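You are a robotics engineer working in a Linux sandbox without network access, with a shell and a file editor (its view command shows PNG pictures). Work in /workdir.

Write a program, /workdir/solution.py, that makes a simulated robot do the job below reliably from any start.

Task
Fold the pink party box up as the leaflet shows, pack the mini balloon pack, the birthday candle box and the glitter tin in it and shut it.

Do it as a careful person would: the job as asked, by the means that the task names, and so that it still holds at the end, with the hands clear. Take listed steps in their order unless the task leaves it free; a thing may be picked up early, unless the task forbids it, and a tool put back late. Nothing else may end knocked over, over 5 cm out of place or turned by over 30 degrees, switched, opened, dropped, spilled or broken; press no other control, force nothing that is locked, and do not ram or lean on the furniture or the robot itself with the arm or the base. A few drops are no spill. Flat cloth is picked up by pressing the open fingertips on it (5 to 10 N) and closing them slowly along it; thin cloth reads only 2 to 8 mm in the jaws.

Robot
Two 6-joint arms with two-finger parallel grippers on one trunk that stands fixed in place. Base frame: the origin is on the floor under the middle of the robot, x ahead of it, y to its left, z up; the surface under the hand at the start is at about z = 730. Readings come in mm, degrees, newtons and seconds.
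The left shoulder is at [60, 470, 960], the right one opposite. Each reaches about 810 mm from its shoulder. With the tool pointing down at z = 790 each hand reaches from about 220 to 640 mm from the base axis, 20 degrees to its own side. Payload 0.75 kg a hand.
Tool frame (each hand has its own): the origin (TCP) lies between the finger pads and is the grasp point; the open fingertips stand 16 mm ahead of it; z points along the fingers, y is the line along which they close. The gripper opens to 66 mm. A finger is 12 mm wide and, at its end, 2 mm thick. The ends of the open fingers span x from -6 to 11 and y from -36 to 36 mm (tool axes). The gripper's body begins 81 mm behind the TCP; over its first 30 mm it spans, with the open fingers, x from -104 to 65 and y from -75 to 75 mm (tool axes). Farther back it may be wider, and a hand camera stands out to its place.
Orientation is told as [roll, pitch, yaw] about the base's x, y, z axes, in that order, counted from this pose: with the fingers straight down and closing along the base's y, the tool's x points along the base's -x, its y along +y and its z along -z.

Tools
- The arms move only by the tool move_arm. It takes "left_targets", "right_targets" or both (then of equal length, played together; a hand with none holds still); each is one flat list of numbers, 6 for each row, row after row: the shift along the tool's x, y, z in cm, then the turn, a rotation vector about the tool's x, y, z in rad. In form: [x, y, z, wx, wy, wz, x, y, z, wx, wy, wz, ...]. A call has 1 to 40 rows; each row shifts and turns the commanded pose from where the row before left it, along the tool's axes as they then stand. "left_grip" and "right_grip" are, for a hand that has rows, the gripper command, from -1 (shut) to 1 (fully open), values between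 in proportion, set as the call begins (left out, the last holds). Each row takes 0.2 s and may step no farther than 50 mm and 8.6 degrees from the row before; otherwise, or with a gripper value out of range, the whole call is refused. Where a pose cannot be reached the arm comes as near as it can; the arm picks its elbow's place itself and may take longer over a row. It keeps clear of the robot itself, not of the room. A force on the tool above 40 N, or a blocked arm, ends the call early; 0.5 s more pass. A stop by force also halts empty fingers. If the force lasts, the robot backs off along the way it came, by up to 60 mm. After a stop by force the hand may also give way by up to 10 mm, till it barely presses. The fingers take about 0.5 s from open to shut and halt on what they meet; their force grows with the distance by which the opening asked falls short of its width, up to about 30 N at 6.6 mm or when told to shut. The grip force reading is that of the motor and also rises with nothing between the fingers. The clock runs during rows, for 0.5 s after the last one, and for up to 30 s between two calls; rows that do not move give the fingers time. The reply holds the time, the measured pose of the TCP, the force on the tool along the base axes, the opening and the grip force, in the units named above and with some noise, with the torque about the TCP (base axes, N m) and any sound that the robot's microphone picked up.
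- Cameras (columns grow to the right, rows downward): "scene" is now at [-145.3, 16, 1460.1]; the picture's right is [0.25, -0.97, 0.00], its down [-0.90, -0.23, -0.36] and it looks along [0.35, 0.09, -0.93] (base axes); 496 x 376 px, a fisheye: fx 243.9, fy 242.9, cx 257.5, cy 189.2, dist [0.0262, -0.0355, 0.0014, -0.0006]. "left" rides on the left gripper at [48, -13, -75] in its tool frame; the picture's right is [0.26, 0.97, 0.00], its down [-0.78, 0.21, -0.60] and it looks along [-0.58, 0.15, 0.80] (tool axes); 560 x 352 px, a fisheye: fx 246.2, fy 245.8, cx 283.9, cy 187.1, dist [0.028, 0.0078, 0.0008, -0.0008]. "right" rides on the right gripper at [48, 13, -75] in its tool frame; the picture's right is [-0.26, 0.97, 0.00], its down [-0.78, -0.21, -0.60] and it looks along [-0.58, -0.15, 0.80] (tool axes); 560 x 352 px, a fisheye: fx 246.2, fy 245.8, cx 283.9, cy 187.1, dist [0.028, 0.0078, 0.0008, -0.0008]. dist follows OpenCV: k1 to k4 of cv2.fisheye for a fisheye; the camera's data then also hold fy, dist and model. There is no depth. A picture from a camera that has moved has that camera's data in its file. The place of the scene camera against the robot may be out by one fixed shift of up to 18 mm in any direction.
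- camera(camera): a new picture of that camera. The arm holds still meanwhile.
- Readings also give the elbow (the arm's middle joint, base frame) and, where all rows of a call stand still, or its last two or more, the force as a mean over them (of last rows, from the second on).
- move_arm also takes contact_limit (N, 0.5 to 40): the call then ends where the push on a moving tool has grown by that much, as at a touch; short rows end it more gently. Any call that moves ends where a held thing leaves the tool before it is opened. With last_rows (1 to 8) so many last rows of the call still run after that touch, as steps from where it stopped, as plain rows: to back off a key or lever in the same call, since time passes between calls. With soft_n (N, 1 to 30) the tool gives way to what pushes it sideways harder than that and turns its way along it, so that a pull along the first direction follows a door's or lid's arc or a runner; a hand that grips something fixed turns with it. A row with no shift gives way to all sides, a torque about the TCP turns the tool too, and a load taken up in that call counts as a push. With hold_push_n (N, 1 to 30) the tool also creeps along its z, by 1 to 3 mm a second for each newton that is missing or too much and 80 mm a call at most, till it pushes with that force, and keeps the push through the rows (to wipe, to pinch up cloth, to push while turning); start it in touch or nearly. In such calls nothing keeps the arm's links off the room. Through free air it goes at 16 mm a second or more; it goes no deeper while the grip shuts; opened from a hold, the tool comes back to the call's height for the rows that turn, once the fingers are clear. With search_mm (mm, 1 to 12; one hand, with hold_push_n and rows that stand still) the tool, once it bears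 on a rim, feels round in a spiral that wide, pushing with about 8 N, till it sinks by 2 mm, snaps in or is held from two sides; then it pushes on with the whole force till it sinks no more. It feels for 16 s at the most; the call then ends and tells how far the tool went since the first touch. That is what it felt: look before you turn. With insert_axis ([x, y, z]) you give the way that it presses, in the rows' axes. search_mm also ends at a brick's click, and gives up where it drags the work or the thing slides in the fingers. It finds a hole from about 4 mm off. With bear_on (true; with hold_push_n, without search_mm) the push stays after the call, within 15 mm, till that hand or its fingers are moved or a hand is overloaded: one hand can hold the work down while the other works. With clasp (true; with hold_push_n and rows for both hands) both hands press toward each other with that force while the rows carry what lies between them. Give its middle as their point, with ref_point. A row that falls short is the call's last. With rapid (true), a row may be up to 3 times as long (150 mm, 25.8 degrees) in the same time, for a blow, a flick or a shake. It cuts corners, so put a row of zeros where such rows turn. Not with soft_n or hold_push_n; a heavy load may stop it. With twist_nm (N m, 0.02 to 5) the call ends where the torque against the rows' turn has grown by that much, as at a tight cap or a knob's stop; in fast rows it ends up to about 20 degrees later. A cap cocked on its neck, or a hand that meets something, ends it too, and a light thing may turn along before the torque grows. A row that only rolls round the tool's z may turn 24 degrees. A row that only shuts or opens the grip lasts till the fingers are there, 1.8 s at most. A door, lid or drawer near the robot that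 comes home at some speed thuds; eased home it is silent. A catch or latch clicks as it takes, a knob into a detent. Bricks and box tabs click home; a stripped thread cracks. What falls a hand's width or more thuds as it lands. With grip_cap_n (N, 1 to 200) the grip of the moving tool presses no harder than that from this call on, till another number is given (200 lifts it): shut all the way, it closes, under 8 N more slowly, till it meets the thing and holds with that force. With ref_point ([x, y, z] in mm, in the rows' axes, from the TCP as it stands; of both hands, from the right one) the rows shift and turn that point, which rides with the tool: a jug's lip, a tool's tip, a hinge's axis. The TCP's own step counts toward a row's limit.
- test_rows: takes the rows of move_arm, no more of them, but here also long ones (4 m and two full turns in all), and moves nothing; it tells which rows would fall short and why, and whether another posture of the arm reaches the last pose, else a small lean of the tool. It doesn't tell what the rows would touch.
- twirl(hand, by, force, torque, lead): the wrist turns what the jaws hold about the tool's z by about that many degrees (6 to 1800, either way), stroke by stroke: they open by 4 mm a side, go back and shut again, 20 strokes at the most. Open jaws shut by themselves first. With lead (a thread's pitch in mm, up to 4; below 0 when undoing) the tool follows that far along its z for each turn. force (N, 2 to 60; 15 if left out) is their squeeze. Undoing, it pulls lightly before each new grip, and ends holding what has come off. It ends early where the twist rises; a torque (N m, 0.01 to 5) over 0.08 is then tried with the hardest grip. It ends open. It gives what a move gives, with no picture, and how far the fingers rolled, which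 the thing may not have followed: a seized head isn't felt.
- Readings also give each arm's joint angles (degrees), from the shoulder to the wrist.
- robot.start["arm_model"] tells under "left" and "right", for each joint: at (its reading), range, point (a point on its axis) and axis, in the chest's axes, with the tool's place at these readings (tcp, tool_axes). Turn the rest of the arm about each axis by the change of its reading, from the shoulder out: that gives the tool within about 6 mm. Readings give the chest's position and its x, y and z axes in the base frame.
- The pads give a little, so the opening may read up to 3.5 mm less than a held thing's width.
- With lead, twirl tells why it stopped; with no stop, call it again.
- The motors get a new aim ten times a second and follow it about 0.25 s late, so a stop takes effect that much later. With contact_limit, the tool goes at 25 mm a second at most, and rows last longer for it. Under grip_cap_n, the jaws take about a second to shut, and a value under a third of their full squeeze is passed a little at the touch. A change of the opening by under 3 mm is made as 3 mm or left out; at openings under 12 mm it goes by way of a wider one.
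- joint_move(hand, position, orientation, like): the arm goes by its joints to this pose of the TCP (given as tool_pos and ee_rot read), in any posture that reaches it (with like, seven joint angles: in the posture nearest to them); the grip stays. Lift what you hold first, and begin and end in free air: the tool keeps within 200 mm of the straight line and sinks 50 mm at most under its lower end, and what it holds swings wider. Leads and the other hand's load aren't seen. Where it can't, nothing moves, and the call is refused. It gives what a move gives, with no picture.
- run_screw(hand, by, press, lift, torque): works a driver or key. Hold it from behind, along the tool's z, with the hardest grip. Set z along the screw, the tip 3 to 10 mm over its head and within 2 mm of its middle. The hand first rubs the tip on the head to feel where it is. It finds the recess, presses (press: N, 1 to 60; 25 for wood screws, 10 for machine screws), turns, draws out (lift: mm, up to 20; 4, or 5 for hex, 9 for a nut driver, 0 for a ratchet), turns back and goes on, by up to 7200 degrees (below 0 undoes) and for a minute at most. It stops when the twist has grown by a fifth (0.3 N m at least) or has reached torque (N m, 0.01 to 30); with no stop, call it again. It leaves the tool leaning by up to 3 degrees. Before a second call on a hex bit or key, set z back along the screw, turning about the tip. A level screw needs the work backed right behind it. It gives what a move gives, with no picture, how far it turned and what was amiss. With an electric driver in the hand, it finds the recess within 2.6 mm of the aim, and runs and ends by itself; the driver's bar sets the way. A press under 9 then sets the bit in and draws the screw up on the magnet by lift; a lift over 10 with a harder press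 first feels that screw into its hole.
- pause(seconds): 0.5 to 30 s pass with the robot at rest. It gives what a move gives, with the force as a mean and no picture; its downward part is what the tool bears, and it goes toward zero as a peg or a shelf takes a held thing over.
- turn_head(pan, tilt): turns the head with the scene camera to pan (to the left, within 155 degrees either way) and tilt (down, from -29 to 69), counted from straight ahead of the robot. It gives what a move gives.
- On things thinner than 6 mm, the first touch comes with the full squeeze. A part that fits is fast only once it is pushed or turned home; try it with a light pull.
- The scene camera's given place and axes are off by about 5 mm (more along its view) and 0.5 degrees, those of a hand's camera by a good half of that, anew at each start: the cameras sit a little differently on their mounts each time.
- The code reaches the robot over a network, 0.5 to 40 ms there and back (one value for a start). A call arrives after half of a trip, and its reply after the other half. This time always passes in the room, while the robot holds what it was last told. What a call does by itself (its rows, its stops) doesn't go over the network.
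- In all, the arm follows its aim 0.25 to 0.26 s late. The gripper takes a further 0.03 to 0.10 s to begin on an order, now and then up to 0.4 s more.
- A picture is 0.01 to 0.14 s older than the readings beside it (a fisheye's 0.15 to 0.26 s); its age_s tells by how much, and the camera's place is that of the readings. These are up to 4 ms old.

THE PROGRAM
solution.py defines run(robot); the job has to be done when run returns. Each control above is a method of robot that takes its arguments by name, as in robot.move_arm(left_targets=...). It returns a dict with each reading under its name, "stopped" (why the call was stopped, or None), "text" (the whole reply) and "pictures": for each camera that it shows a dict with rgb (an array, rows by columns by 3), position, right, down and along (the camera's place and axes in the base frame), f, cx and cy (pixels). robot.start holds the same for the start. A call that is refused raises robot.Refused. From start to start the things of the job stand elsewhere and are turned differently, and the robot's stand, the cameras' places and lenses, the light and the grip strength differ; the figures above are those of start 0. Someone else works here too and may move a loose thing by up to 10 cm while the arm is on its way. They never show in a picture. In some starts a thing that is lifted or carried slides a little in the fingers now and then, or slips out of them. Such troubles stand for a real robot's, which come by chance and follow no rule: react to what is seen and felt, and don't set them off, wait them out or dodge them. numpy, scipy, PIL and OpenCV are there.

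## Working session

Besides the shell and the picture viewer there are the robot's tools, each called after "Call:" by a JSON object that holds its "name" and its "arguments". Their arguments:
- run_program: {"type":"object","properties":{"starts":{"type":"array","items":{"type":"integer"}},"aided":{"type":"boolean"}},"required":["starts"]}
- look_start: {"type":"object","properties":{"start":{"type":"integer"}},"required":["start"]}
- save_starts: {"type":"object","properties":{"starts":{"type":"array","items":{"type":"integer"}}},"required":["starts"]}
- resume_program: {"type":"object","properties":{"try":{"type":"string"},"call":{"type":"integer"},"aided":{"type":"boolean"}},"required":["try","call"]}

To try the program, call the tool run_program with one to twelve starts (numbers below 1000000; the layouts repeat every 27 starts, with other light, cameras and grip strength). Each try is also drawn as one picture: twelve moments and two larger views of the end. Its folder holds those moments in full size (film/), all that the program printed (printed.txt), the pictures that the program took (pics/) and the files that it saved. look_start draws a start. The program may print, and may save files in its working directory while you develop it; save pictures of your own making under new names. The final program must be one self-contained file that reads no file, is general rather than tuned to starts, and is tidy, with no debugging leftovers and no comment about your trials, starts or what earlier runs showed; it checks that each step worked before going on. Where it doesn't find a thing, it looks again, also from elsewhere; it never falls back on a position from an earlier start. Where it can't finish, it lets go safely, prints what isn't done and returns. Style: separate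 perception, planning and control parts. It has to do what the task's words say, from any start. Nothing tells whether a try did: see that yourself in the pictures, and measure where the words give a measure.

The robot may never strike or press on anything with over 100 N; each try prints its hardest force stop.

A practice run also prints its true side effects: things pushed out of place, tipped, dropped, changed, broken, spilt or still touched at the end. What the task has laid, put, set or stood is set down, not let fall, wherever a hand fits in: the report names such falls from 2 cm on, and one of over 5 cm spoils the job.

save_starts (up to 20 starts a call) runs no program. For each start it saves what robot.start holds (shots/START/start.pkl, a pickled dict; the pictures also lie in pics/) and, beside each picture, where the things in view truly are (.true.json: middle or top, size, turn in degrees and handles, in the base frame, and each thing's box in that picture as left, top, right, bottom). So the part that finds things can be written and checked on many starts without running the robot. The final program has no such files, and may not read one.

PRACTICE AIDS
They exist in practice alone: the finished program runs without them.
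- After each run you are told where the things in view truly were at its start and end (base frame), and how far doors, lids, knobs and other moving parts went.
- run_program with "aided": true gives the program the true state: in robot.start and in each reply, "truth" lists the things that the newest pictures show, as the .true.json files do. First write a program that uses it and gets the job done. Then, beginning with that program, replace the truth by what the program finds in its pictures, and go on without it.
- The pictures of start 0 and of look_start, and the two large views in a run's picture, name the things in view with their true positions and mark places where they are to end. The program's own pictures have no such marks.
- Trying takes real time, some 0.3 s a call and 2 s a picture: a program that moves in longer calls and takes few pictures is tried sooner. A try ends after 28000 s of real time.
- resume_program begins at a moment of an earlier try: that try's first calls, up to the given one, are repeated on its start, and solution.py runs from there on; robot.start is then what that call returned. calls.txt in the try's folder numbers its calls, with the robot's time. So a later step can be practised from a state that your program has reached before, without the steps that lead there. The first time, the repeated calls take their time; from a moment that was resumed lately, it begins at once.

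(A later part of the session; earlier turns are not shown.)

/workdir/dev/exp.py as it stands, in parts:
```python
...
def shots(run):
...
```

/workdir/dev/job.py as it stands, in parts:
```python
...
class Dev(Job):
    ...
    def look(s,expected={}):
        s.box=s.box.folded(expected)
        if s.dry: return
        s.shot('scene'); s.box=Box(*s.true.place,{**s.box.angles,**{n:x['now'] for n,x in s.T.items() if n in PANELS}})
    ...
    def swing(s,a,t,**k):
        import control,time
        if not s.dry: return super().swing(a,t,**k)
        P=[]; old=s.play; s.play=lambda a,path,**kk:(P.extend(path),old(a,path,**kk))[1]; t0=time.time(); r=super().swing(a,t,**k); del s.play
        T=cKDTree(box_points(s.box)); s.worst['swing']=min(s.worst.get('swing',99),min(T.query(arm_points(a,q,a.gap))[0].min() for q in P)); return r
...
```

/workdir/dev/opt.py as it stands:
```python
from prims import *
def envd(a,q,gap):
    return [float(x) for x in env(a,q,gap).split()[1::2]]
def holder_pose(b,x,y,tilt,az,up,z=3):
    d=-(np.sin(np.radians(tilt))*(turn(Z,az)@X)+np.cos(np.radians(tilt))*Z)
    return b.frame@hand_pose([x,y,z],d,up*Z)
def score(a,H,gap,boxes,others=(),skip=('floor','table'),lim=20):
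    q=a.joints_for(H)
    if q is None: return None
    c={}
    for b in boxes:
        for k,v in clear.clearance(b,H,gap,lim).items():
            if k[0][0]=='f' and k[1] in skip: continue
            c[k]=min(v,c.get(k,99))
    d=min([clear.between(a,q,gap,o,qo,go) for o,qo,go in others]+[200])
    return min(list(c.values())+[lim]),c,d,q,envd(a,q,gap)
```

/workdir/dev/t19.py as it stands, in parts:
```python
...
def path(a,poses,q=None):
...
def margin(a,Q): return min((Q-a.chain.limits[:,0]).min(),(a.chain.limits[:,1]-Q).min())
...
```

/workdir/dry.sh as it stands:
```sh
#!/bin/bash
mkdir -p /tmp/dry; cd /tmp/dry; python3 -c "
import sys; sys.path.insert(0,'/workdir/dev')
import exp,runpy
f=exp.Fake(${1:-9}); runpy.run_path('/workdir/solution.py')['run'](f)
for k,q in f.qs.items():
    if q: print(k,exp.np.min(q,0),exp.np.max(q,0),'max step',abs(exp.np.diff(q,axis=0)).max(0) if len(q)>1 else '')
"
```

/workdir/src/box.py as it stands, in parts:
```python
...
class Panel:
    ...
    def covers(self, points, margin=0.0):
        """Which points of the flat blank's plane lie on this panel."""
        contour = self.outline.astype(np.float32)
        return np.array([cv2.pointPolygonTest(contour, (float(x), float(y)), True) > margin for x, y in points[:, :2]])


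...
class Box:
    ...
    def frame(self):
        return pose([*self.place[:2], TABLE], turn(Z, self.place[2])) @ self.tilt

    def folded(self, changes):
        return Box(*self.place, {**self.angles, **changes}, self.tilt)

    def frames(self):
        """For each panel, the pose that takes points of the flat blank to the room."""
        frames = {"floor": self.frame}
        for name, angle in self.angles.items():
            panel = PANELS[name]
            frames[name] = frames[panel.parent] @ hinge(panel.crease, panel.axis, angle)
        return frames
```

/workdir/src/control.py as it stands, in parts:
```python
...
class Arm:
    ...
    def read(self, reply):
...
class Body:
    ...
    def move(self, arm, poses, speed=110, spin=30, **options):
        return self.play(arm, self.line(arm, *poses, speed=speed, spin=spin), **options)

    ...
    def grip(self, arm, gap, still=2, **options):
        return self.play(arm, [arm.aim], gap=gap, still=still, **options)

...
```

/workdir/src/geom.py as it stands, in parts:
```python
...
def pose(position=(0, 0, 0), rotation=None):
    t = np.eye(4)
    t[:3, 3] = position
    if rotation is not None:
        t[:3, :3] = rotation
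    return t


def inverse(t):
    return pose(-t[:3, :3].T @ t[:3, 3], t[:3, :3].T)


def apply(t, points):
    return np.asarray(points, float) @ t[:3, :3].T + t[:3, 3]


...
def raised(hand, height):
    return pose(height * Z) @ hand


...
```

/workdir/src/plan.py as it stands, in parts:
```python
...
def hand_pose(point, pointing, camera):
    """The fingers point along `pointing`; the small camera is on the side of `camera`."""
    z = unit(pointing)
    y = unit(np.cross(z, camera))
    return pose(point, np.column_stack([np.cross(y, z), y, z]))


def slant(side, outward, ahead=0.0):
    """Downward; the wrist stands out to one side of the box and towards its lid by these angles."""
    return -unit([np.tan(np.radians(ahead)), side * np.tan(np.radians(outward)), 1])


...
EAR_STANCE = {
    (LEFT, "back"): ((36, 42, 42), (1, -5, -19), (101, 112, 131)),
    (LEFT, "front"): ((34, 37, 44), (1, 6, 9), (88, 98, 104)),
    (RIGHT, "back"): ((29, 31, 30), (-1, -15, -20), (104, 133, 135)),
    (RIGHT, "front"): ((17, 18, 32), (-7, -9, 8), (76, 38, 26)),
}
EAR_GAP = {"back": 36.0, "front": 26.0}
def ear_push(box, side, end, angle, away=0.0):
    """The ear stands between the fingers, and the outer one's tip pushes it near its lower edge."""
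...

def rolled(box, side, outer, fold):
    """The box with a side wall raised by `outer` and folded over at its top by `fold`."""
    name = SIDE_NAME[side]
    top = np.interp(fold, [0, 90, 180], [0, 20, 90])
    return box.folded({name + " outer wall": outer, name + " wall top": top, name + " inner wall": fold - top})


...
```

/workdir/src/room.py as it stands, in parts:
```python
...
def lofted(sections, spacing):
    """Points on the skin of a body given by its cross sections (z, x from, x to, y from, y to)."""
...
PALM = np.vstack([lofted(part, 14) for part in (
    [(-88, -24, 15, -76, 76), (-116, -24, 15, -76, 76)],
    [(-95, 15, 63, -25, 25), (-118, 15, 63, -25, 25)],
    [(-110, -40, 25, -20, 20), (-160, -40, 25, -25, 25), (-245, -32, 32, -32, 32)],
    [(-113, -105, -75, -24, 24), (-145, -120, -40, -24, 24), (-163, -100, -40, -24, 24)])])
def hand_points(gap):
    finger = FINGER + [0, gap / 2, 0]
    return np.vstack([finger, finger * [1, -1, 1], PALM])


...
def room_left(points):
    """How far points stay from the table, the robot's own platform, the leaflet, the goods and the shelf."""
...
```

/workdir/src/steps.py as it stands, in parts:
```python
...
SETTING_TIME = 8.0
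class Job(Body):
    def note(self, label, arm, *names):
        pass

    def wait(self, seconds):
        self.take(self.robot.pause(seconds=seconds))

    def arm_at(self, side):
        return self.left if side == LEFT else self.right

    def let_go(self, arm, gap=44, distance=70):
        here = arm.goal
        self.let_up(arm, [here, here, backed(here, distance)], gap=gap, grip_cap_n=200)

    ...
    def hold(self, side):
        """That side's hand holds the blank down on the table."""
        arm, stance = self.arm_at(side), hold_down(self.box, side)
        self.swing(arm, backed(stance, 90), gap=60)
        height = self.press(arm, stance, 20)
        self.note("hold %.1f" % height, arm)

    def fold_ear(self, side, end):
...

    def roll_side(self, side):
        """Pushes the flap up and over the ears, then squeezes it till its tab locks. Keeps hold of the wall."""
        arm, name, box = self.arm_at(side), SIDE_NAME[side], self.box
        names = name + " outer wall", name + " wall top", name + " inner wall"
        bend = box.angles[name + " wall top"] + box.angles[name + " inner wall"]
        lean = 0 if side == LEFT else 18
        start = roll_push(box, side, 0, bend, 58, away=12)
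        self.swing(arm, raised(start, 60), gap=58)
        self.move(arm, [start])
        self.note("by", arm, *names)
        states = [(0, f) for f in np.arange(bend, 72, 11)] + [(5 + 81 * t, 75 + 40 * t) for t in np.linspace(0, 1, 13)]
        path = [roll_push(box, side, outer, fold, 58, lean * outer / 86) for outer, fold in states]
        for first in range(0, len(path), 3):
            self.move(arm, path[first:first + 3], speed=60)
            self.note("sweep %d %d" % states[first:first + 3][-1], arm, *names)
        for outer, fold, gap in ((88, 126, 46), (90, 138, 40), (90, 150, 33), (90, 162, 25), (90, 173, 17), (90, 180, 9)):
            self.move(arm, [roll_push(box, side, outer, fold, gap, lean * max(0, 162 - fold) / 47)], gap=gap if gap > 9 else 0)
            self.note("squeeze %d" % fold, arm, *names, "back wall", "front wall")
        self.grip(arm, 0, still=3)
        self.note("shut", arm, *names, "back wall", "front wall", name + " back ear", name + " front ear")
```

Call:
{"name": "resume_program", "arguments": {"try": "runs/046_start9", "call": 116, "aided": true}}

```text
start 9: the program ran to its end; ended at 260 s after 85 calls; force stops 0; side effects: partybox left front ear is still touched; partybox right side is still touched; picture: runs/047_start9/film.png
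truly, at the start (base frame, mm): pink party box middle [358.0, 220.0, 731.0], turned -92.0 degrees; mini balloon pack middle [347.0, -141.0, 747.0], turned 90.0 degrees; pink party box inside top [362.0, 220.0, 733.0], turned -92.0 degrees; birthday candle box middle [517.0, -151.0, 747.0], turned 83.0 degrees; glitter tin middle [432.0, -146.0, 747.0], turned 86.0 degrees; pink party box back wall middle [437.0, 218.0, 731.0], turned to -0.0 degrees (shut 90.0, open 0.0); pink party box right back ear middle [433.0, 116.0, 731.0], turned to 0.0 degrees (shut 90.0, open 0.0); pink party box front wall middle [280.0, 222.0, 731.0], turned to 0.0 degrees (shut 90.0, open 0.0); pink party box right outer wall middle [355.0, 109.0, 731.0], turned to -0.0 degrees (shut 90.0, open 0.0); pink party box left back ear middle [439.0, 320.0, 731.0], turned to 0.0 degrees (shut 90.0, open 0.0); pink party box left outer wall middle [362.0, 331.0, 731.0], turned to -0.0 degrees (shut 90.0, open 0.0); pink party box lid middle [515.0, 215.0, 731.0], turned to -0.0 degrees (shut 90.0, open 0.0); pink party box right wall top middle [354.0, 78.0, 731.0], turned to -0.0 degrees (shut 90.0, open 0.0); pink party box right front ear middle [278.0, 120.0, 731.0], turned to -0.0 degrees (shut 90.0, open 0.0); pink party box left wall top middle [362.0, 362.0, 731.0], turned to -0.0 degrees (shut 90.0, open 0.0); pink party box right lid wing middle [513.0, 124.0, 731.0], turned to 0.0 degrees (shut 90.0, open 0.0)
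truly, at the end (base frame, mm): pink party box middle [342.0, 150.0, 731.0], turned -89.0 degrees; mini balloon pack middle [347.0, -141.0, 747.0], turned 90.0 degrees; pink party box inside top [346.0, 150.0, 733.0], turned -89.0 degrees; glitter tin middle [432.0, -146.0, 747.0], turned 86.0 degrees; pink party box left front ear middle [308.0, 229.0, 760.0], turned to 91.0 degrees (shut 90.0, open 0.0); pink party box right outer wall middle [344.0, 39.0, 731.0], turned to -0.1 degrees (shut 90.0, open 0.0); pink party box right wall top middle [345.0, 9.0, 734.0], turned to 44.2 degrees (shut 90.0, open 0.0); pink party box right inner wall middle [346.0, -10.0, 757.0], turned to 8.2 degrees (shut 90.0, open 0.0); pink party box left outer wall middle [340.0, 261.0, 732.0], turned to 0.1 degrees (shut 90.0, open 0.0); pink party box right front ear middle [311.0, 66.0, 760.0], turned to 82.1 degrees (shut 90.0, open 0.0); pink party box left back ear middle [378.0, 233.0, 763.0], turned to 83.6 degrees (shut 90.0, open 0.0); pink party box right back ear middle [382.0, 69.0, 763.0], turned to 86.3 degrees (shut 90.0, open 0.0); pink party box left wall top middle [339.0, 292.0, 732.0], turned to -0.8 degrees (shut 90.0, open 0.0); pink party box left inner wall middle [339.0, 312.0, 752.0], turned to 51.9 degrees (shut 90.0, open 0.0); pink party box front wall middle [287.0, 149.0, 758.0], turned to 82.8 degrees (shut 90.0, open 0.0); pink party box back wall middle [402.0, 151.0, 758.0], turned to 72.7 degrees (shut 90.0, open 0.0)
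truly, parts that move: pink party box back wall turns from 90 (shut) to 0 (open) degrees: -0 at the start, -0 to 78.3 on the way, 72.7 at the end; pink party box right back ear turns from 90 (shut) to 0 (open) degrees: 0 at the start, -0.9 to 146.1 on the way, 86.3 at the end; pink party box front wall turns from 90 (shut) to 0 (open) degrees: 0 at the start, 0 to 85.6 on the way, 82.8 at the end; pink party box right outer wall turns from 90 (shut) to 0 (open) degrees: -0 at the start, -0.1 to 2.3 on the way, -0.1 at the end; pink party box left back ear turns from 90 (shut) to 0 (open) degrees: 0 at the start, -0.2 to 141.9 on the way, 83.6 at the end; pink party box left outer wall turns from 90 (shut) to 0 (open) degrees: -0 at the start, -0.1 to 12 on the way, 0.1 at the end; pink party box lid turns from 90 (shut) to 0 (open) degrees: -0 at the start, -0 to 0.4 on the way, 0.4 at the end; pink party box right wall top turns from 90 (shut) to 0 (open) degrees: -0 at the start, -0 to 44.3 on the way, 44.2 at the end
hold 2.5 [-2 -117 7] e [-0 2 0] g59.7 F [-0 2 16]  [344 152 1] t0
by [56 113 12] e [1 -1 -1] g36.0 F [-5 2 5] lbe=-0 [344 152 1] t0
ear [25 109 21] e [2 2 -1] g36.3 F [8 0 -7] lbe=20 bw=72? [343 152 1] t1
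ear [13 98 23] e [2 4 -0] g36.3 F [5 1 -3] lbe=50 bw=72? [343 152 1] t0
ear [6 82 22] e [-0 3 1] g36.3 F [4 1 1] lbe=82 bw=78 [343 152 1] t0
ear [3 63 21] e [-1 2 0] g36.0 F [1 2 3] lbe=110 bw=76 [343 152 1] t0
ear [11 42 22] e [-2 0 0] g36.0 F [-5 4 5] lbe=140 bw=74 [343 152 1] t0
off [6 87 79] e [-2 -0 -3] g36.0 F [1 -2 -6] lbe=84 bw=74? [343 152 1] t0
by [-53 117 13] e [0 0 1] g26.1 F [-4 3 4] lfe=-1 [343 151 1] t0
ear [-31 113 17] e [-4 0 1] g26.4 F [-8 2 3] lfe=22 fw=84 [343 151 1] t0
ear [-16 104 16] e [-1 1 0] g26.4 F [-8 3 4] lfe=58 fw=85 [344 151 1] t0
ear [-8 90 14] e [1 1 0] g26.1 F [-6 4 5] lfe=87 fw=83 [344 151 1] t0
ear [-4 74 13] e [2 2 1] g26.1 F [-6 4 4] lfe=111 fw=81 [344 151 1] t0
ear [-5 66 12] e [9 10 1] g26.1 F [3 10 7] lfe=122 fw=80 [343 151 1] t0
off [-13 98 74] e [-2 -1 -0] g26.1 F [2 -2 -7] lfe=72 fw=80? [343 150 1] t0
by [-15 242 14] e [-1 1 1] g58.2 F [2 -1 3] low=-0 lwt=1 liw=25 [343 150 1] t0
sweep 0 48 [-15 221 31] e [-1 4 1] g57.6 F [-2 5 -4] low=-0 lwt=5 liw=42 [343 150 1] t0
sweep 5 75 [-15 193 49] e [-1 4 -1] g57.9 F [-0 3 -6] low=3 lwt=12 liw=64 [343 150 1] t0
sweep 25 85 [-15 160 67] e [-1 5 -2] g57.9 F [-2 4 -4] low=12 lwt=12 liw=84 [343 150 1] t2
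sweep 45 95 [-13 125 75] e [1 2 0] g58.2 F [-6 5 1] low=1 lwt=-1 liw=54 [343 150 1] t0
sweep 65 105 [-15 96 67] e [-1 2 0] g58.2 F [-5 6 3] low=1 lwt=-1 liw=52 [343 150 1] t0
sweep 86 115 [-14 73 50] e [0 0 1] g58.2 F [-5 6 2] low=1 lwt=-1 liw=52 [343 150 1] t0
squeeze 126 [-8 68 45] e [6 -0 4] g46.2 F [-1 6 7] low=1 lwt=-1 liw=52 bw=73 fw=86 [343 150 1] t0
squeeze 138 [-9 68 33] e [3 -1 1] g40.2 F [2 -0 3] low=0 lwt=-1 liw=52 bw=73 fw=86 [342 150 1] t0
squeeze 150 [-13 72 26] e [-0 1 1] g33.3 F [1 -3 4] low=0 lwt=-1 liw=52 bw=73 fw=84 [342 150 1] t0
squeeze 162 [-13 76 20] e [-1 2 1] g25.5 F [0 -1 5] low=0 lwt=-1 liw=52 bw=73 fw=83 [342 150 1] t0
squeeze 173 [-13 79 16] e [-1 1 -0] g17.4 F [0 -3 3] low=0 lwt=-1 liw=52 bw=73 fw=83 [342 150 1] t0
squeeze 180 [-13 79 16] e [-1 0 1] g1.8 F [2 -3 7] low=0 lwt=-1 liw=52 bw=73 fw=83 [342 150 1] t0
shut [-13 79 16] e [-1 1 1] g1.8 F [1 -3 8] low=0 lwt=-1 liw=52 bw=73 fw=83 lbe=84 lfe=91 [342 150 1] t0
```

```bash
cd /workdir; cat dev/sheet.py; ls runs/047_start9/pics | grep png | tr '\n' ' '; grep -n "pause" runs/047_start9/calls.txt | cut -c1-100; sed -n '150,172p' runs/047_start9/calls.txt | cut -c1-110
```

```text
import sys,glob,cv2,numpy as np
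run=sys.argv[1] if len(sys.argv)>1 and sys.argv[1]!='-' else sorted(glob.glob('/workdir/runs/*'))[-1]
cam=sys.argv[2] if len(sys.argv)>2 else '*'
fs=[f for f in sorted(glob.glob(run+'/pics/*_%s.png'%cam)) if not f.split('/')[-1].startswith('000')]
if len(sys.argv)>3: fs=eval('fs[%s]'%sys.argv[3]) if ':' in sys.argv[3] else [fs[int(i)] for i in sys.argv[3].split(',')]
cols=int(sys.argv[4]) if len(sys.argv)>4 else 3; sc=float(sys.argv[5]) if len(sys.argv)>5 else 0.8
ims=[]
for f in fs:
    im=cv2.imread(f)
    if 'scene' in f: im=cv2.resize(im[60:236,110:390],(560,352),interpolation=cv2.INTER_CUBIC)
    else: im=im[::-1,::-1].copy()
    im=cv2.resize(im,None,fx=sc,fy=sc,interpolation=cv2.INTER_AREA if sc<1 else cv2.INTER_CUBIC); cv2.putText(im,f.split('/')[-1][:5],(5,15),0,0.5,(0,255,255),1); ims.append(im)
while len(ims)%cols: ims.append(ims[0]*0)
cv2.imwrite('/workdir/v/a.png',np.vstack([np.hstack(ims[i:i+cols]) for i in range(0,len(ims),cols)]))
145_scene.png 146_scene.png 148_scene.png 155_scene.png 156_scene.png 160_scene.png 162_scene.png 163_left.png 164_right.png 166_scene.png 167_left.png 168_right.png 170_scene.png 172_scene.png 174_scene.png 177_scene.png 178_scene.png 179_left.png 180_right.png 183_scene.png 185_scene.png 186_left.png 188_scene.png 190_scene.png 192_scene.png 194_scene.png 197_scene.png 198_scene.png 199_left.png 200_right.png 203_scene.png 205_scene.png 207_scene.png 209_scene.png 211_scene.png 213_scene.png 215_scene.png 217_scene.png 218_left.png 220_scene.png 222_scene.png 224_scene.png 226_scene.png 228_scene.png 230_scene.png 39:39 59.5 s pause
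64:64 129.0 s pause
94:94 167.2 s pause
113:113 187.9 s pause
146:146 217.1 s pause
166:166 237.7 s pause
150 219.5 s camera
151 219.6 s camera
152 222.1 s move_arm
153 223.2 s move_arm
154 223.3 s camera
155 224.6 s move_arm
156 224.6 s camera
157 224.6 s camera
158 225.8 s move_arm
159 225.8 s camera
160 226.9 s move_arm
161 226.9 s camera
162 228.0 s move_arm
163 228.1 s camera
164 229.2 s move_arm
165 229.2 s camera
166 237.7 s pause
167 240.1 s move_arm
168 240.1 s camera
169 240.2 s camera
170 240.2 s camera
171 240.2 s camera
172 243.9 s move_arm
```

```bash
cd /workdir; python3 - <<'E'
import cv2,numpy as np
d='runs/047_start9/pics/'
ims=[]
for f in('174_scene','179_left','180_right','192_scene'):
    im=cv2.imread(d+f+'.png')
    if 'scene' in f: im=cv2.resize(im[70:190,150:340],(560,352),interpolation=cv2.INTER_CUBIC)
    ims.append(im)
cv2.imwrite('v/a.png',np.vstack([np.hstack(ims[:2]),np.hstack(ims[2:])]))
E
```

```text
(no output)
```

View /workdir/v/a.png

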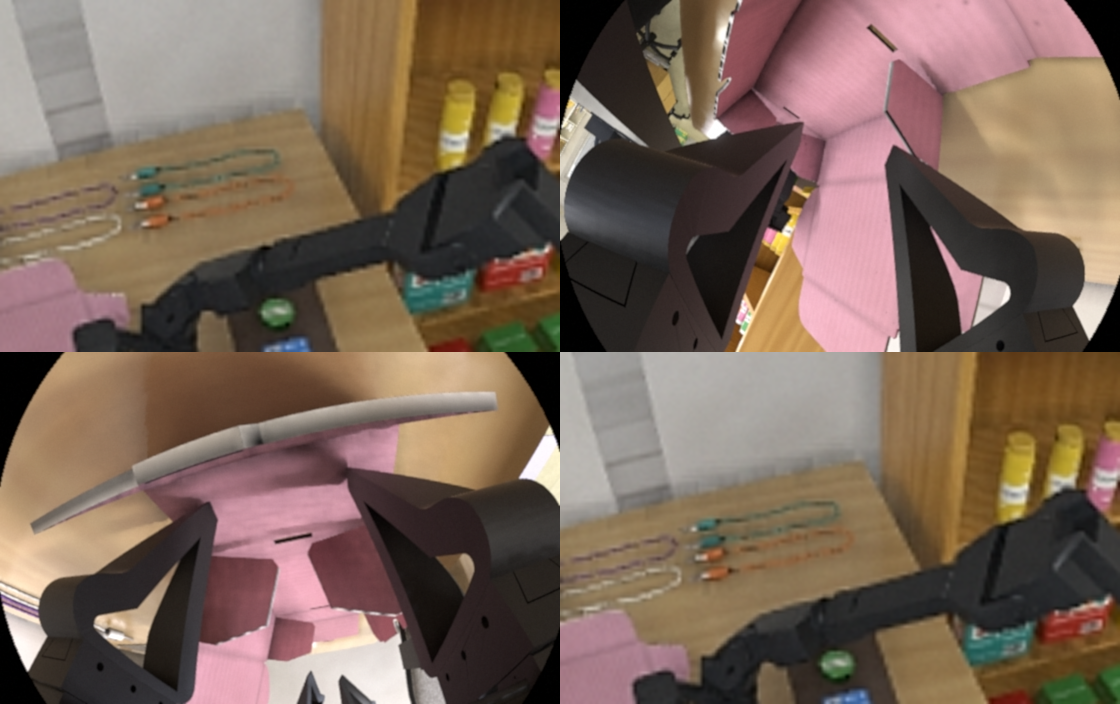

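```bash
cd /workdir/dev; cat > t22.py <<'E'
from t19 import *
from plan import *
S=shots('/workdir/runs/047_start9')
for s in S:
  if s['cam']=='scene' and 150<s['num']+116<170:
    b=Box(*s['box'][0],s['box'][1]); H=s['hands']['left']; F=lofted([(0,-3.5,6,0,2),(-20,-11,11,1.7,10),(-60,-26,22,5,24)],2)+[0,s['gaps']['left']/2,0]
    out=[]
    for n,f in b.frames().items():
      for k,P in(('+',F),('-',F*[1,-1,1]),('palm',PALM)):
        p=apply(inverse(f)@H,P); p=p[abs(p[:,2]-1.5)<8]
        if len(p):
          p=p[PANELS[n].covers(p,-1.0)]
          if len(p): i=np.argmin(abs(p[:,2]-1.5)); out.append('%s%s %.1f@%s'%(n,k,abs(p[i,2]-1.5)-1.5,p[i,:2].round()))
    print(s['num']+116,round(b.angles['left front ear']),out)
E
python3 t22.py
```

```text
154 -1 ['left front ear- 5.5@[-93. 121.]']
156 22 ['left front ear- -1.5@[-74. 114.]']
159 58 ['left front ear- 1.8@[-68. 111.]']
161 87 ['left front ear- 1.6@[-66. 112.]', 'left back ear+ 4.4@[ 55. 128.]', 'left outer wall+ 3.5@[ 5. 97.]']
163 111 ['floor+ 1.5@[ 8. 82.]', 'left front ear- 1.2@[-63. 119.]', 'left back ear+ -0.1@[ 54. 123.]', 'left outer wall+ 2.4@[ 9. 83.]']
165 122 ['floor+ 0.3@[ 6. 73.]', 'left front ear- 0.5@[-63. 122.]', 'left back ear+ -0.1@[ 54. 125.]', 'left outer wall+ 5.0@[10. 84.]']
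168 72 []
169 72 []
```

```bash
cd /workdir/dev; cat > t23.py <<'E'
from t19 import *
from plan import *
import plan
from scipy.optimize import differential_evolution
FF=lofted([(0,-3.5,6,0,2),(-20,-11,11,1.7,10),(-60,-26,22,5,24)],5)
def dense(b,skip=()):
    out=[]
    for n,f in b.frames().items():
        if n in skip: continue
        p=PANELS[n]; lo,hi=p.outline.min(0),p.outline.max(0); G=np.array([(x,y,1.5) for x in np.linspace(lo[0],hi[0],int((hi[0]-lo[0])/3)+2) for y in np.linspace(lo[1],hi[1],int((hi[1]-lo[1])/3)+2)]); out.append(apply(f,G[p.covers(G,-.5)]))
    return cKDTree(np.vstack(out))
def prep(m,end,first,pl=(346,153,0)):
    s=SIDE_NAME[m]; A={'front wall':82,'back wall':76,'right wall top':26,'right inner wall':26,'left inner wall':27}
    if not first: A[s+(' back ear' if end=='front' else ' front ear')]=84
    b=Box(*pl,A); return b,dense(b,(f'{s} {end} ear',))
def ev(x,m,end,S,v=False):
    b,T=S; a=L if m==1 else R; plan.EAR_STANCE[m,end]=np.reshape(x,(3,3)); gap=EAR_GAP[end]; sg=1 if end=='back' else -1
    s=ear_push(b,m,end,0,away=gap/2-3); ps=np.linspace(0,143,9); P=[ear_push(b,m,end,k) for k in ps]; ent=[pose(m*42*b.frame[:3,1]+26*Z)@s,s]; ex=[P[4],raised(P[4],60)]
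    Q=path(a,ent+P+ex)
    if Q is None: return 100
    k=sg*m; F=FF+[0,gap/2,0]; push,free=F*[1,k,1],F*[1,-k,1]
    c=lambda pts,Hs:T.query(np.vstack([apply(h,pts) for h in Hs]),distance_upper_bound=30)[0].min()-1.5
    E=[b.folded({f'{SIDE_NAME[m]} {end} ear':k,end+' wall':np.interp(k,[0,100],[b.angles[end+' wall'],90])}).frames()[f'{SIDE_NAME[m]} {end} ear'] for k in ps]
    dep=[];fr=[]
    for e,h in zip(E,P):
        p=apply(inverse(e)@h,push); r=sg*p[:,0]; y=m*p[:,1]; on=(r>54.5)&(r<104.5)&(y<127.7)&(y>80)&((r-89.5)*1.85<127.7-y); dep.append(p[on,2].max() if on.any() else 9)
        o=apply(inverse(e)@h,free); fr.append(np.sqrt(np.maximum(m*o[:,1]-127.7,0)**2+np.maximum(sg*o[:,0]-100,0)**2+(o[:,2]-1.5)**2).min()-1.5)
    W=np.vstack([apply(h,hand_points(gap)) for h in ent+P])
    sc=[c(push,ent+P)+3,c(free,ent+P)+2,c(PALM,ent+P)-2,room_left(W[W[:,2]>760])-3,abs(Q[:,4]).min()-12,margin(a,Q),Q[:,2].min()-38,min(fr)+6,14-3*max(dep[:5])]
    if v: print('  ',np.round(x).astype(int).reshape(3,3).tolist(),np.round(sc),'dep',np.round(dep),Q.min(0).round(),Q.max(0).round())
    return -min(min(sc),13)-.2*np.minimum(sc,20).mean()+.01*abs(np.diff(np.reshape(x,(3,3)))).sum()
if __name__=='__main__':
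  old={k:np.array(v,float).ravel() for k,v in EAR_STANCE.items()}
  for m,end,first in eval(sys.argv[1]):
    S=prep(m,end,first); print(m,end,first); ev(old[m,end],m,end,S,True)
    bd=[(15,45)]*3+([(-8,15),(-25,10),(-30,0),(75,115),(80,150),(90,160)] if end=='back' else [(-15,10),(-15,15),(-5,25),(65,110),(25,100),(0,90)])
    r=differential_evolution(ev,bd,args=(m,end,S),popsize=6,maxiter=45,seed=1,polish=False); ev(r.x,m,end,S,True)
E
(timeout 500 python3 t23.py "[(1,'front',0),(1,'back',1)]" > /tmp/o1 &  timeout 500 python3 t23.py "[(-1,'front',0),(-1,'back',1)]" > /tmp/o2; wait); cat /tmp/o1 /tmp/o2
```

```text
1 front 0
   [[34, 37, 44], [1, 6, 9], [88, 98, 104]] [12.  1. 11. 27. 19. 17. 89. 13.  9.] dep [2. 0. 0. 0. 0. 0. 0. 0. 0.] [  10.   15.  127.   62.   31. -158.] [  21.   33.  146.   87.   42. -114.]
   [[32, 20, 16], [1, 0, 0], [81, 32, 12]] [11. 10. 20. 27. 10. 10. 86. 12. 13.] dep [0. 0. 0. 0. 0. 0. 0. 0. 5.] [  11.   11.  124.   32.   22. -165.] [  40.   24.  146.   86.   33. -148.]
1 back 1
   [[36, 42, 42], [1, -5, -19], [101, 112, 131]] [11. 10.  9. 27. 19. 37. 83. 20. 10.] dep [1. 0. 0. 0. 0. 0. 0. 0. 0.] [   6.   16.  121.   58.   31. -138.] [  30.   31.  136.  127.   42. -115.]
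   [[33, 36, 37], [5, -4, -13], [109, 119, 128]] [12. 15. 12. 27. 12. 38. 79. 19. 13.] dep [0. 0. 0. 0. 0. 0. 0. 0. 0.] [   7.   14.  117.   50.   24. -125.] [ 31.  32. 134. 110.  45. -96.]
-1 front 0
   [[17, 18, 32], [-7, -9, 8], [76, 38, 26]] [13. 12. 12.  7. 22. 12. 20.  8. 14.] dep [0. 0. 0. 0. 0. 0. 0. 0. 0.] [  58.   37.   58.   -0.   34. -123.] [ 65.  58.  92.  32.  49. -44.]
   [[15, 18, 30], [-2, -4, 4], [82, 36, 37]] [ 9.  9. 14.  9. 29. 12. 20.  9. 13.] dep [0. 0. 0. 0. 0. 0. 0. 0. 0.] [  60.   39.   58.    6.   41. -106.] [ 63.  58.  88.  26.  53. -42.]
-1 back 1
   [[29, 31, 30], [-1, -15, -20], [104, 133, 135]] [12.  9.  9.  2.  9. 14. 27. 23.  7.] dep [2. 0. 0. 0. 0. 0. 0. 0. 0.] [ 47.  43.  65.  -8.  21. -52.] [64. 56. 79. 31. 40. 24.]
   [[27, 28, 27], [1, -3, -15], [93, 119, 123]] [12.  5.  5.  5. 20. 13. 23. 22.  5.] dep [3. 0. 0. 0. 0. 0. 0. 0. 0.] [ 47.  46.  61.   0.  32. -62.] [63. 57. 77. 29. 44.  4.]
```

```bash
cd /workdir; python3 - <<'E'
s=open('src/plan.py').read()
s=s.replace('((34, 37, 44), (1, 6, 9), (88, 98, 104))','((32, 22, 22), (1, 0, 1), (84, 36, 18))')
i=s.index('def rolled(')
s=s[:i]+'''def inner_wall(box, side, outer, fold):
    """The inner wall's frame with the side wall raised by `outer` and folded over at its top by `fold`."""
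    name = SIDE_NAME[side]
    angles = {name + " outer wall": outer, name + " wall top": fold / 2, name + " inner wall": fold / 2}
    return box.folded(angles).frames()[name + " inner wall"]


def edge_push(box, side, fold, gap, away=0.0):
    """Open jaws round the inner wall; the pad that is farther from the box pushes its edge up."""
    outward = side * box.frame[:3, 1]
    edge = apply(inner_wall(box, side, 0, fold), [-14, side * 199, 0])
    return hand_pose(edge - min(21, edge[2] - TABLE - 13) * Z + (away - gap / 2) * outward, -Z, box.frame[:3, 0])


def side_grip(box, side, outer, fold):
    """The inner wall pinched from its edge."""
    return inner_wall(box, side, outer, fold) @ hand_pose([-14, side * 178, CARD / 2], -side * Y, X)


def roll_push(box, side, outer, fold, gap, lean=0.0, away=0.0):
    """Open jaws; the finger that is nearer to the box bears with its tip on the inner wall."""
    hand = hand_pose((0, 0, 0), box.frame[:3, :3] @ slant(side, lean), box.frame[:3, 0])
    across = hand[:3, 1] * np.sign(hand[:3, 1] @ box.frame[:3, 1] * side)
    tip = apply(inner_wall(box, side, outer, fold), [-14, side * 183, -1 - away])
    return pose(tip + across * gap / 2) @ hand
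'''
open('src/plan.py','w').write(s)
s=open('src/steps.py').read()
i=s.index('    def roll_side(')
s=s[:i]+'''    def raise_side(self, side):
        """Takes the side flap by its inner wall and draws the outer wall up against the ears."""
        arm, name, box = self.arm_at(side), SIDE_NAME[side], self.box
        names = name + " outer wall", name + " wall top", name + " inner wall"
        bend = box.angles[name + " wall top"] + box.angles[name + " inner wall"]
        start = edge_push(box, side, bend, 54, away=12)
        self.swing(arm, raised(start, 60), gap=54)
        self.move(arm, [start])
        self.note("by", arm, *names)
        self.move(arm, [edge_push(box, side, f, 54) for f in np.linspace(bend, 62, 4)], speed=60)
        self.note("62", arm, *names)
        self.move(arm, [edge_push(box, side, 75, 34), side_grip(box, side, 0, 88)], gap=16, speed=60)
        self.note("88", arm, *names)
        self.grip(arm, 0, still=3)
        self.note("pinch", arm, *names)
        for part in np.linspace(0, 1, 10)[1:].reshape(3, 3):
            self.move(arm, [side_grip(box, side, 84 * t, 88 - 60 * t) for t in part], speed=60)
            self.note("up", arm, *names)
        self.wait(SETTING_TIME)
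        self.move(arm, [side_grip(box, side, 66, 33), side_grip(box, side, 52, 38)], speed=60)
        self.let_go(arm, 30, 45)
        self.look({names[0]: 50, names[1]: 20, names[2]: 20})
        self.note("off", arm, *names)

    def roll_side(self, side):
        """Pushes the flap over the ears, then squeezes it till its tab locks. Keeps hold of the wall."""
        arm, name, box = self.arm_at(side), SIDE_NAME[side], self.box
        names = name + " outer wall", name + " wall top", name + " inner wall"
        outer, fold = box.angles[names[0]], box.angles[names[1]] + box.angles[names[2]]
        lean = 0 if side == LEFT else 18
        start = roll_push(box, side, outer, fold, 58, away=22)
        self.move(arm, [raised(start, 45), start], gap=58)
        self.note("by", arm, *names)
        states = np.vstack([np.linspace((outer, fold), (86, 62), 6), np.linspace((86, 62), (88, 116), 7)[1:]])
        path = [roll_push(box, side, outer, fold, 58, lean * np.clip(fold / 60 - 0.6, 0, 1)) for outer, fold in states]
        for first in range(0, len(path), 3):
            self.move(arm, path[first:first + 3], speed=60)
            self.note("sweep %d %d" % tuple(states[first:first + 3][-1]), arm, *names)
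        for outer, fold, gap in ((88, 126, 45), (90, 138, 38), (90, 150, 31), (90, 162, 24), (90, 173, 16), (90, 180, 9)):
            self.move(arm, [roll_push(box, side, outer, fold, gap, lean * max(0, 162 - fold) / 47)], gap=gap if gap > 9 else 0)
            self.note("squeeze %d" % fold, arm, *names, "back wall", "front wall")
        self.grip(arm, 0, still=3)
        self.note("shut", arm, *names, "back wall", "front wall", name + " back ear", name + " front ear")
'''
open('src/steps.py','w').write(s)
E
cat > solution.py <<'E'
import sys; sys.path.insert(0,'/workdir/dev')
from job import *
def run(robot):
    g=Dev(robot,(343,152,1),front_wall=78,back_wall=74,left_inner_wall=26,right_wall_top=44,right_inner_wall=8,right_front_ear=82,right_back_ear=86,left_back_ear=84); L,R=g.left,g.right
    if g.dry: g.hold(RIGHT)
    g.fold_ear(LEFT,'front'); g.raise_side(LEFT); g.roll_side(LEFT)
E
./dry.sh 9 | uniq; cd dev; python3 - <<'E'
from t19 import *
from plan import *
b=Box(0,0,0)
for o,f in((88,116),(88,126),(90,138),(90,150),(90,162),(90,173),(90,180)): print(o,f,apply(inner_wall(b,1,o,f),[-14,183,-1])-[0,0,730])
E
```

```text
hold 0.0 r board 12 lim 19
by l q5 28 lim 14 swing 19
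ear l q5 26 lim 13
ear l q5 23 lim 11
ear l q5 22 lim 10
ear l q5 22 lim 6
ear l q5 22 lim 3
off l q5 22 lim 4
by l q5 26 lim 21
62 l q5 26 lim 22
88 l lim 27
pinch l lim 23
up l lim 29
up l 
up l arms 24
off l 
by l lim 22
sweep 64 48 l lim 24
sweep 86 62 l 
sweep 87 89 l 
sweep 88 116 l 
squeeze 126 l 
squeeze 138 l 
squeeze 150 l 
squeeze 162 l 
squeeze 173 l 
squeeze 180 l 
shut l 
left [  12.1   -1.    87.1  -13.7   21.6 -172.6] [ 51.2  25.2 147.5  88.5  80.6  37.9] max step [3.9 4.4 5.5 6.1 5.6 8.3]
right [ 51.3  13.8  73.1   0.   39.8 -52.2] [56.3 51.8 82.4 19.5 94.3 51. ] max step [0.5 2.9 2.2 1.3 3.2 6.8]
88 116 [-14.   43.9  47. ]
88 126 [-14.   46.5  40.5]
90 138 [-14.   49.8  32.3]
90 150 [-14.   55.7  26.6]
90 162 [-14.   62.6  22.2]
90 173 [-14.   69.5  19.5]
90 180 [-14.   74.1  18.5]
```

```bash
cd /workdir/dev; python3 - <<'E'
from t23 import *
for pl in((343,152,1),(352,160,-2)):
  S=prep(1,'front',0,pl)
  for x in([32,22,22,1,0,1,84,36,18],[32,24,24,1,0,0,86,44,34],[32,24,22,1,0,-3,86,42,30],[32,26,28,1,2,4,86,48,44],[32,22,18,1,0,0,86,40,26]): ev(np.array(x),1,'front',S,True)
E
```

```text
   [[32, 22, 22], [1, 0, 1], [84, 36, 18]] [10.  7. 17. 27. 10.  3. 89. 10. 12.] dep [1. 0. 0. 0. 0. 0. 0. 0. 3.] [  12.   10.  127.   38.   22. -172.] [  38.   24.  147.   88.   32. -147.]
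   [[32, 24, 24], [1, 0, 0], [86, 44, 34]] [ 7.  3. 17. 27.  9.  9. 90.  9. 10.] dep [1. 0. 0. 0. 0. 0. 0. 0. 4.] [  12.   10.  128.   42.   21. -166.] [  37.   24.  147.   88.   32. -145.]
   [[32, 24, 22], [1, 0, -3], [86, 42, 30]] [ 5.  3. 19. 27.  5.  8. 91.  9. 10.] dep [1. 0. 0. 0. 0. 0. 0. 0. 7.] [  12.   10.  129.   42.   17. -167.] [  39.   23.  147.   88.   32. -147.]
   [[32, 26, 28], [1, 2, 4], [86, 48, 44]] [10.  2. 14. 27. 13. 10. 89.  9. 10.] dep [1. 0. 0. 0. 0. 0. 0. 0. 3.] [  12.   11.  127.   46.   25. -165.] [  33.   25.  147.   88.   33. -146.]
   [[32, 22, 18], [1, 0, 0], [86, 40, 26]] [ 8.  5. 17. 27. 10. 14. 87. 10. 10.] dep [1. 0. 0. 0. 0. 0. 0. 1. 6.] [  12.   10.  125.   37.   22. -161.] [  40.   24.  147.   88.   32. -143.]
   [[32, 24, 24], [1, 0, 0], [86, 44, 34]] [ 7.  3. 17. 27. 12.  7. 88.  9. 10.] dep [1. 0. 0. 0. 0. 0. 0. 0. 4.] [   9.   12.  126.   41.   24. -168.] [  34.   24.  143.   78.   35. -148.]
   [[32, 24, 22], [1, 0, -3], [86, 42, 30]] [ 5.  3. 19. 27.  8.  7. 89.  9. 10.] dep [1. 0. 0. 0. 0. 0. 0. 0. 7.] [   9.   12.  127.   41.   20. -168.] [  36.   24.  143.   78.   35. -148.]
   [[32, 26, 28], [1, 2, 4], [86, 48, 44]] [10.  2. 14. 27. 17.  9. 87.  9. 10.] dep [1. 0. 0. 0. 0. 0. 0. 0. 3.] [   9.   13.  125.   44.   29. -166.] [  30.   26.  143.   78.   36. -148.]
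   [[32, 22, 18], [1, 0, 0], [86, 40, 26]] [ 8.  5. 17. 27. 12. 12. 86. 10. 10.] dep [1. 0. 0. 0. 0. 0. 0. 1. 6.] [   9.   12.  124.   37.   24. -163.] [  37.   24.  143.   78.   35. -148.]
```

```bash
cd /workdir/dev; sed -i 's/(75,115),(80,150),(90,160)/(75,125),(80,170),(90,190)/; s/(65,110),(25,100),(0,90)/(65,110),(25,110),(0,110)/' t23.py; (timeout 500 python3 t23.py "[(1,'front',1)]" > /tmp/o1 &  timeout 500 python3 t23.py "[(1,'back',0)]" > /tmp/o2; wait); cat /tmp/o1 /tmp/o2
```

```text
1 front 1
   [[32, 22, 22], [1, 0, 1], [84, 36, 18]] [10. 11. 17. 27. 11.  2. 88. 10. 12.] dep [1. 0. 0. 0. 0. 0. 0. 0. 3.] [  11.   11.  126.   37.   23. -173.] [  37.   24.  145.   85.   32. -148.]
   [[29, 22, 17], [1, 2, 4], [76, 52, 43]] [12. 13. 13. 27. 13. 18. 83. 13. 13.] dep [0. 0. 0. 0. 0. 0. 0. 2. 7.] [  15.   12.  121.   33.   25. -157.] [  37.   26.  145.   78.   34. -132.]
1 back 0
   [[36, 42, 42], [1, -5, -19], [101, 112, 131]] [11.  1. 13. 27. 19. 37. 83. 20. 10.] dep [1. 0. 0. 0. 0. 0. 0. 0. 0.] [   6.   16.  121.   58.   31. -138.] [  30.   31.  136.  127.   42. -115.]
   [[39, 41, 41], [7, -14, -20], [113, 164, 138]] [11. 12. 12. 21. 18. 36. 78. 15. 13.] dep [0. 0. 0. 0. 0. 0. 0. 0. 0.] [   5.   14.  116.   55.   30. -132.] [ 31.  34. 137. 130.  50. -70.]
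```

```bash
cd /workdir/dev; python3 - <<'E'
from t23 import *
for pl in((343,152,1),(352,160,-2)):
  for x in([32,24,22,1,2,4,82,58,52],[32,26,26,1,2,4,82,56,50]): ev(np.array(x),1,'front',prep(1,'front',1,pl),True)
  ev(np.array([39,41,41,5,-13,-20,113,158,142]),1,'back',prep(1,'back',0,pl),True)
E
cd ..; sed -n '117,132p' runs/047_start9/calls.txt | tr '\n' ';'
```

```text
   [[32, 24, 22], [1, 2, 4], [82, 58, 52]] [12. 11.  7. 27. 13. 13. 86. 12. 13.] dep [0. 0. 0. 0. 0. 0. 0. 0. 6.] [  12.   11.  124.   42.   25. -162.] [  35.   25.  147.   88.   33. -131.]
   [[32, 26, 26], [1, 2, 4], [82, 56, 50]] [11. 11. 10. 27. 14. 13. 88. 11. 13.] dep [0. 0. 0. 0. 0. 0. 0. 0. 4.] [  12.   11.  126.   46.   26. -162.] [  34.   25.  147.   88.   33. -138.]
   [[39, 41, 41], [5, -13, -20], [113, 158, 142]] [11.  9. 11. 27. 18. 37. 81. 15. 12.] dep [1. 0. 0. 0. 0. 0. 0. 0. 0.] [   5.   13.  119.   58.   30. -128.] [ 31.  33. 138. 132.  47. -75.]
   [[32, 24, 22], [1, 2, 4], [82, 58, 52]] [12. 11.  7. 27. 16. 17. 84. 12. 13.] dep [0. 0. 0. 0. 0. 0. 0. 0. 6.] [   9.   13.  122.   40.   28. -158.] [  33.   26.  143.   78.   36. -135.]
   [[32, 26, 26], [1, 2, 4], [82, 56, 50]] [11. 11. 10. 27. 17. 17. 86. 11. 13.] dep [0. 0. 0. 0. 0. 0. 0. 0. 4.] [   9.   13.  124.   44.   29. -158.] [  31.   26.  143.   78.   36. -141.]
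   [[39, 41, 41], [5, -13, -20], [113, 158, 142]] [11.  9. 11. 13. 18. 35. 76. 15. 12.] dep [1. 0. 0. 0. 0. 0. 0. 0. 0.] [   4.   15.  114.   54.   30. -123.] [ 28.  35. 135. 121.  50. -72.]
117 190.2 s camera;118 191.7 s move_arm;119 191.8 s camera;120 192.5 s joint_move;121 194.8 s move_arm;122 196.6 s move_arm;123 197.5 s move_arm;124 198.3 s move_arm;125 199.0 s move_arm;126 199.0 s camera;127 199.0 s camera;128 199.8 s joint_move;129 201.4 s move_arm;130 202.6 s move_arm;131 202.6 s camera;132 203.9 s move_arm;
```

```bash
cd /workdir; python3 - <<'E'
s=open('src/plan.py').read()
s=s.replace('((32, 22, 22), (1, 0, 1), (84, 36, 18))','((32, 26, 26), (1, 2, 4), (82, 56, 50))').replace('((36, 42, 42), (1, -5, -19), (101, 112, 131))','((39, 41, 41), (5, -13, -20), (113, 158, 142))')
open('src/plan.py','w').write(s)
E
sed -i "s/,left_back_ear=84//; s/g.fold_ear(LEFT,'front'); /g.fold_ear(LEFT,'front'); g.fold_ear(LEFT,'back'); /" solution.py; ./dry.sh 9 | uniq | head -14
```

```text
hold 0.0 r board 12 lim 19
by l q5 28 lim 12 swing 19
ear l q5 27 lim 14
ear l q5 26 lim 17
ear l q5 26 lim 18
ear l q5 26 lim 20
ear l q5 26 lim 22
off l q5 26 lim 18
by l swing 26
ear l 
ear l q5 30
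off l 
by l q5 26 lim 21 swing 24
62 l q5 26 lim 22
```

Call:
{"name": "resume_program", "arguments": {"try": "runs/047_start9", "call": 127, "aided": true}}

```text
start 9: the program ran to its end; ended at 283 s after 85 calls; force stops 0; side effects: partybox right side is still touched; partybox left side is still touched; partybox left inner is still touched; picture: runs/048_start9/film.png
truly, at the start (base frame, mm): pink party box middle [358.0, 220.0, 731.0], turned -92.0 degrees; mini balloon pack middle [347.0, -141.0, 747.0], turned 90.0 degrees; pink party box inside top [362.0, 220.0, 733.0], turned -92.0 degrees; birthday candle box middle [517.0, -151.0, 747.0], turned 83.0 degrees; glitter tin middle [432.0, -146.0, 747.0], turned 86.0 degrees; pink party box back wall middle [437.0, 218.0, 731.0], turned to -0.0 degrees (shut 90.0, open 0.0); pink party box right back ear middle [433.0, 116.0, 731.0], turned to 0.0 degrees (shut 90.0, open 0.0); pink party box front wall middle [280.0, 222.0, 731.0], turned to 0.0 degrees (shut 90.0, open 0.0); pink party box right outer wall middle [355.0, 109.0, 731.0], turned to -0.0 degrees (shut 90.0, open 0.0); pink party box left back ear middle [439.0, 320.0, 731.0], turned to 0.0 degrees (shut 90.0, open 0.0); pink party box left outer wall middle [362.0, 331.0, 731.0], turned to -0.0 degrees (shut 90.0, open 0.0); pink party box lid middle [515.0, 215.0, 731.0], turned to -0.0 degrees (shut 90.0, open 0.0); pink party box right wall top middle [354.0, 78.0, 731.0], turned to -0.0 degrees (shut 90.0, open 0.0); pink party box right front ear middle [278.0, 120.0, 731.0], turned to -0.0 degrees (shut 90.0, open 0.0); pink party box left wall top middle [362.0, 362.0, 731.0], turned to -0.0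 degrees (shut 90.0, open 0.0); pink party box right lid wing middle [513.0, 124.0, 731.0], turned to 0.0 degrees (shut 90.0, open 0.0)
truly, at the end (base frame, mm): pink party box middle [343.0, 151.0, 731.0], turned -89.0 degrees; mini balloon pack middle [347.0, -141.0, 747.0], turned 90.0 degrees; pink party box inside top [347.0, 151.0, 733.0], turned -89.0 degrees; glitter tin middle [432.0, -146.0, 747.0], turned 86.0 degrees; pink party box left inner wall middle [343.0, 222.0, 766.0], turned to 123.1 degrees (shut 90.0, open 0.0); pink party box left outer wall middle [343.0, 234.0, 759.0], turned to 90.4 degrees (shut 90.0, open 0.0); pink party box right outer wall middle [345.0, 40.0, 731.0], turned to -0.1 degrees (shut 90.0, open 0.0); pink party box left front ear middle [308.0, 230.0, 762.0], turned to 89.9 degrees (shut 90.0, open 0.0); pink party box left wall top middle [343.0, 231.0, 789.0], turned to 41.1 degrees (shut 90.0, open 0.0); pink party box right wall top middle [345.0, 10.0, 734.0], turned to 44.1 degrees (shut 90.0, open 0.0); pink party box right inner wall middle [345.0, -9.0, 757.0], turned to 8.2 degrees (shut 90.0, open 0.0); pink party box right front ear middle [309.0, 67.0, 762.0], turned to 82.1 degrees (shut 90.0, open 0.0); pink party box left back ear middle [380.0, 231.0, 763.0], turned to 89.8 degrees (shut 90.0, open 0.0); pink party box right back ear middle [381.0, 70.0, 763.0], turned to 86.3 degrees (shut 90.0, open 0.0); pink party box front wall middle [286.0, 150.0, 758.0], turned to 78.2 degrees (shut 90.0, open 0.0); pink party box back wall middle [402.0, 151.0, 758.0], turned to 74.3 degrees (shut 90.0, open 0.0)
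truly, parts that move: pink party box back wall turns from 90 (shut) to 0 (open) degrees: -0 at the start, -0 to 75 on the way, 74.3 at the end; pink party box right back ear turns from 90 (shut) to 0 (open) degrees: 0 at the start, 0 to 86.4 on the way, 86.3 at the end; pink party box front wall turns from 90 (shut) to 0 (open) degrees: 0 at the start, 0 to 82.9 on the way, 78.2 at the end; pink party box right outer wall turns from 90 (shut) to 0 (open) degrees: -0 at the start, -0.1 to 4.8 on the way, -0.1 at the end; pink party box left back ear turns from 90 (shut) to 0 (open) degrees: 0 at the start, -0.2 to 142.7 on the way, 89.8 at the end; pink party box left outer wall turns from 90 (shut) to 0 (open) degrees: -0 at the start, -0.1 to 91.3 on the way, 90.4 at the end; pink party box lid turns from 90 (shut) to 0 (open) degrees: -0 at the start, -0 to 0.3 on the way, 0.3 at the end; pink party box right wall top turns from 90 (shut) to 0 (open) degrees: -0 at the start, -0 to 44.2 on the way, 44.1 at the end
 19] e [1 2 0] g26.1 F [-5 5 3] lfe=112 fw=80 [344 152 0] t0
ear [-14 45 19] e [1 0 1] g26.1 F [-5 6 4] lfe=141 fw=78 [344 152 1] t0
off [-11 88 78] e [2 1 -2] g26.1 F [-0 1 -6] lfe=84 fw=78? [344 152 1] t0
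by [58 110 17] e [-0 -1 0] g36.0 F [-5 3 5] lbe=-0 [344 152 1] t0
ear [29 103 26] e [0 2 -0] g36.3 F [8 -0 -7] lbe=28 bw=72 [343 151 1] t0
ear [21 89 28] e [1 2 -1] g36.3 F [6 -0 -6] lbe=55 bw=74 [343 151 1] t0
ear [16 73 27] e [2 3 -0] g36.3 F [3 1 1] lbe=80 bw=74 [343 151 1] t0
ear [11 58 24] e [0 3 -1] g36.3 F [2 1 5] lbe=110 bw=75 [343 151 1] t0
ear [15 40 23] e [-1 -0 0] g36.0 F [-5 4 5] lbe=141 bw=74 [343 151 1] t0
off [18 80 87] e [-0 -0 -1] g36.0 F [2 -3 -5] lbe=84 bw=74? [344 151 1] t0
by [-15 180 13] e [-1 0 0] g54.0 F [1 -1 5] low=-0 lwt=1 liw=25 [344 151 1] t0
62 [-13 147 31] e [1 3 -0] g54.3 F [-1 4 -5] low=-0 lwt=8 liw=50 [344 151 1] t0
88 [-13 145 39] e [1 1 -1] g16.5 F [7 -4 -5] low=8 lwt=11 liw=59 [344 151 1] t0
pinch [-13 145 39] e [0 1 -0] g1.8 F [5 -3 -1] low=8 lwt=13 liw=66 [343 151 1] t0
up [-13 138 64] e [0 6 -2] g1.8 F [-2 5 -3] low=14 lwt=12 liw=65 [343 150 1] t5
up [-13 113 85] e [0 5 -1] g1.8 F [-5 7 2] low=51 lwt=6 liw=45 [343 150 1] t2
up [-14 80 93] e [0 4 -1] g1.8 F [-5 10 2] low=82 lwt=1 liw=28 [344 151 0] t2
off [-14 120 128] e [-0 1 -2] g30.0 F [-2 -1 -5] low=46 lwt=1 liw=34 [343 151 1] t0
by [-14 184 81] e [-0 1 -0] g57.9 F [0 -2 4] low=46 lwt=1 liw=34 [343 151 1] t0
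sweep 62 46 [-14 131 93] e [-0 2 -0] g57.9 F [-5 6 1] low=64 lwt=3 liw=42 [343 151 1] t0
sweep 86 62 [-14 84 84] e [-0 1 -0] g57.9 F [-6 7 2] low=90 lwt=7 liw=52 [343 151 1] t0
sweep 87 89 [-14 76 67] e [0 2 1] g57.6 F [-5 7 4] low=91 lwt=13 liw=73 [343 151 1] t0
sweep 88 116 [-13 73 48] e [1 -0 1] g57.9 F [2 -0 5] low=91 lwt=12 liw=101 [343 151 1] t0
squeeze 126 [-13 69 42] e [1 0 1] g44.7 F [-4 6 4] low=90 lwt=11 liw=113 bw=73 fw=78 [343 151 1] t0
squeeze 138 [-12 66 36] e [2 -3 4] g37.8 F [2 0 5] low=90 lwt=10 liw=121 bw=73 fw=78 [343 151 1] t0
squeeze 150 [-12 69 30] e [1 -2 4] g31.5 F [1 -3 7] low=90 lwt=13 liw=128 bw=73 fw=78 [343 151 1] t0
squeeze 162 [-12 72 27] e [2 -3 5] g25.2 F [-1 -2 15] low=90 lwt=27 liw=124 bw=74 fw=78 [343 151 1] t0
squeeze 173 [-13 74 26] e [2 -4 7] g20.7 F [-1 -1 20] low=90 lwt=32 liw=125 bw=74 fw=78 [344 151 1] t0
squeeze 180 [-13 75 25] e [2 -4 6] g18.0 F [2 -1 14] low=90 lwt=39 liw=124 bw=74 fw=78 [344 151 1] t0
shut [-13 76 24] e [2 -3 6] g16.8 F [0 -1 15] low=90 lwt=41 liw=123 bw=74 fw=78 lbe=90 lfe=90 [344 151 1] t0
```

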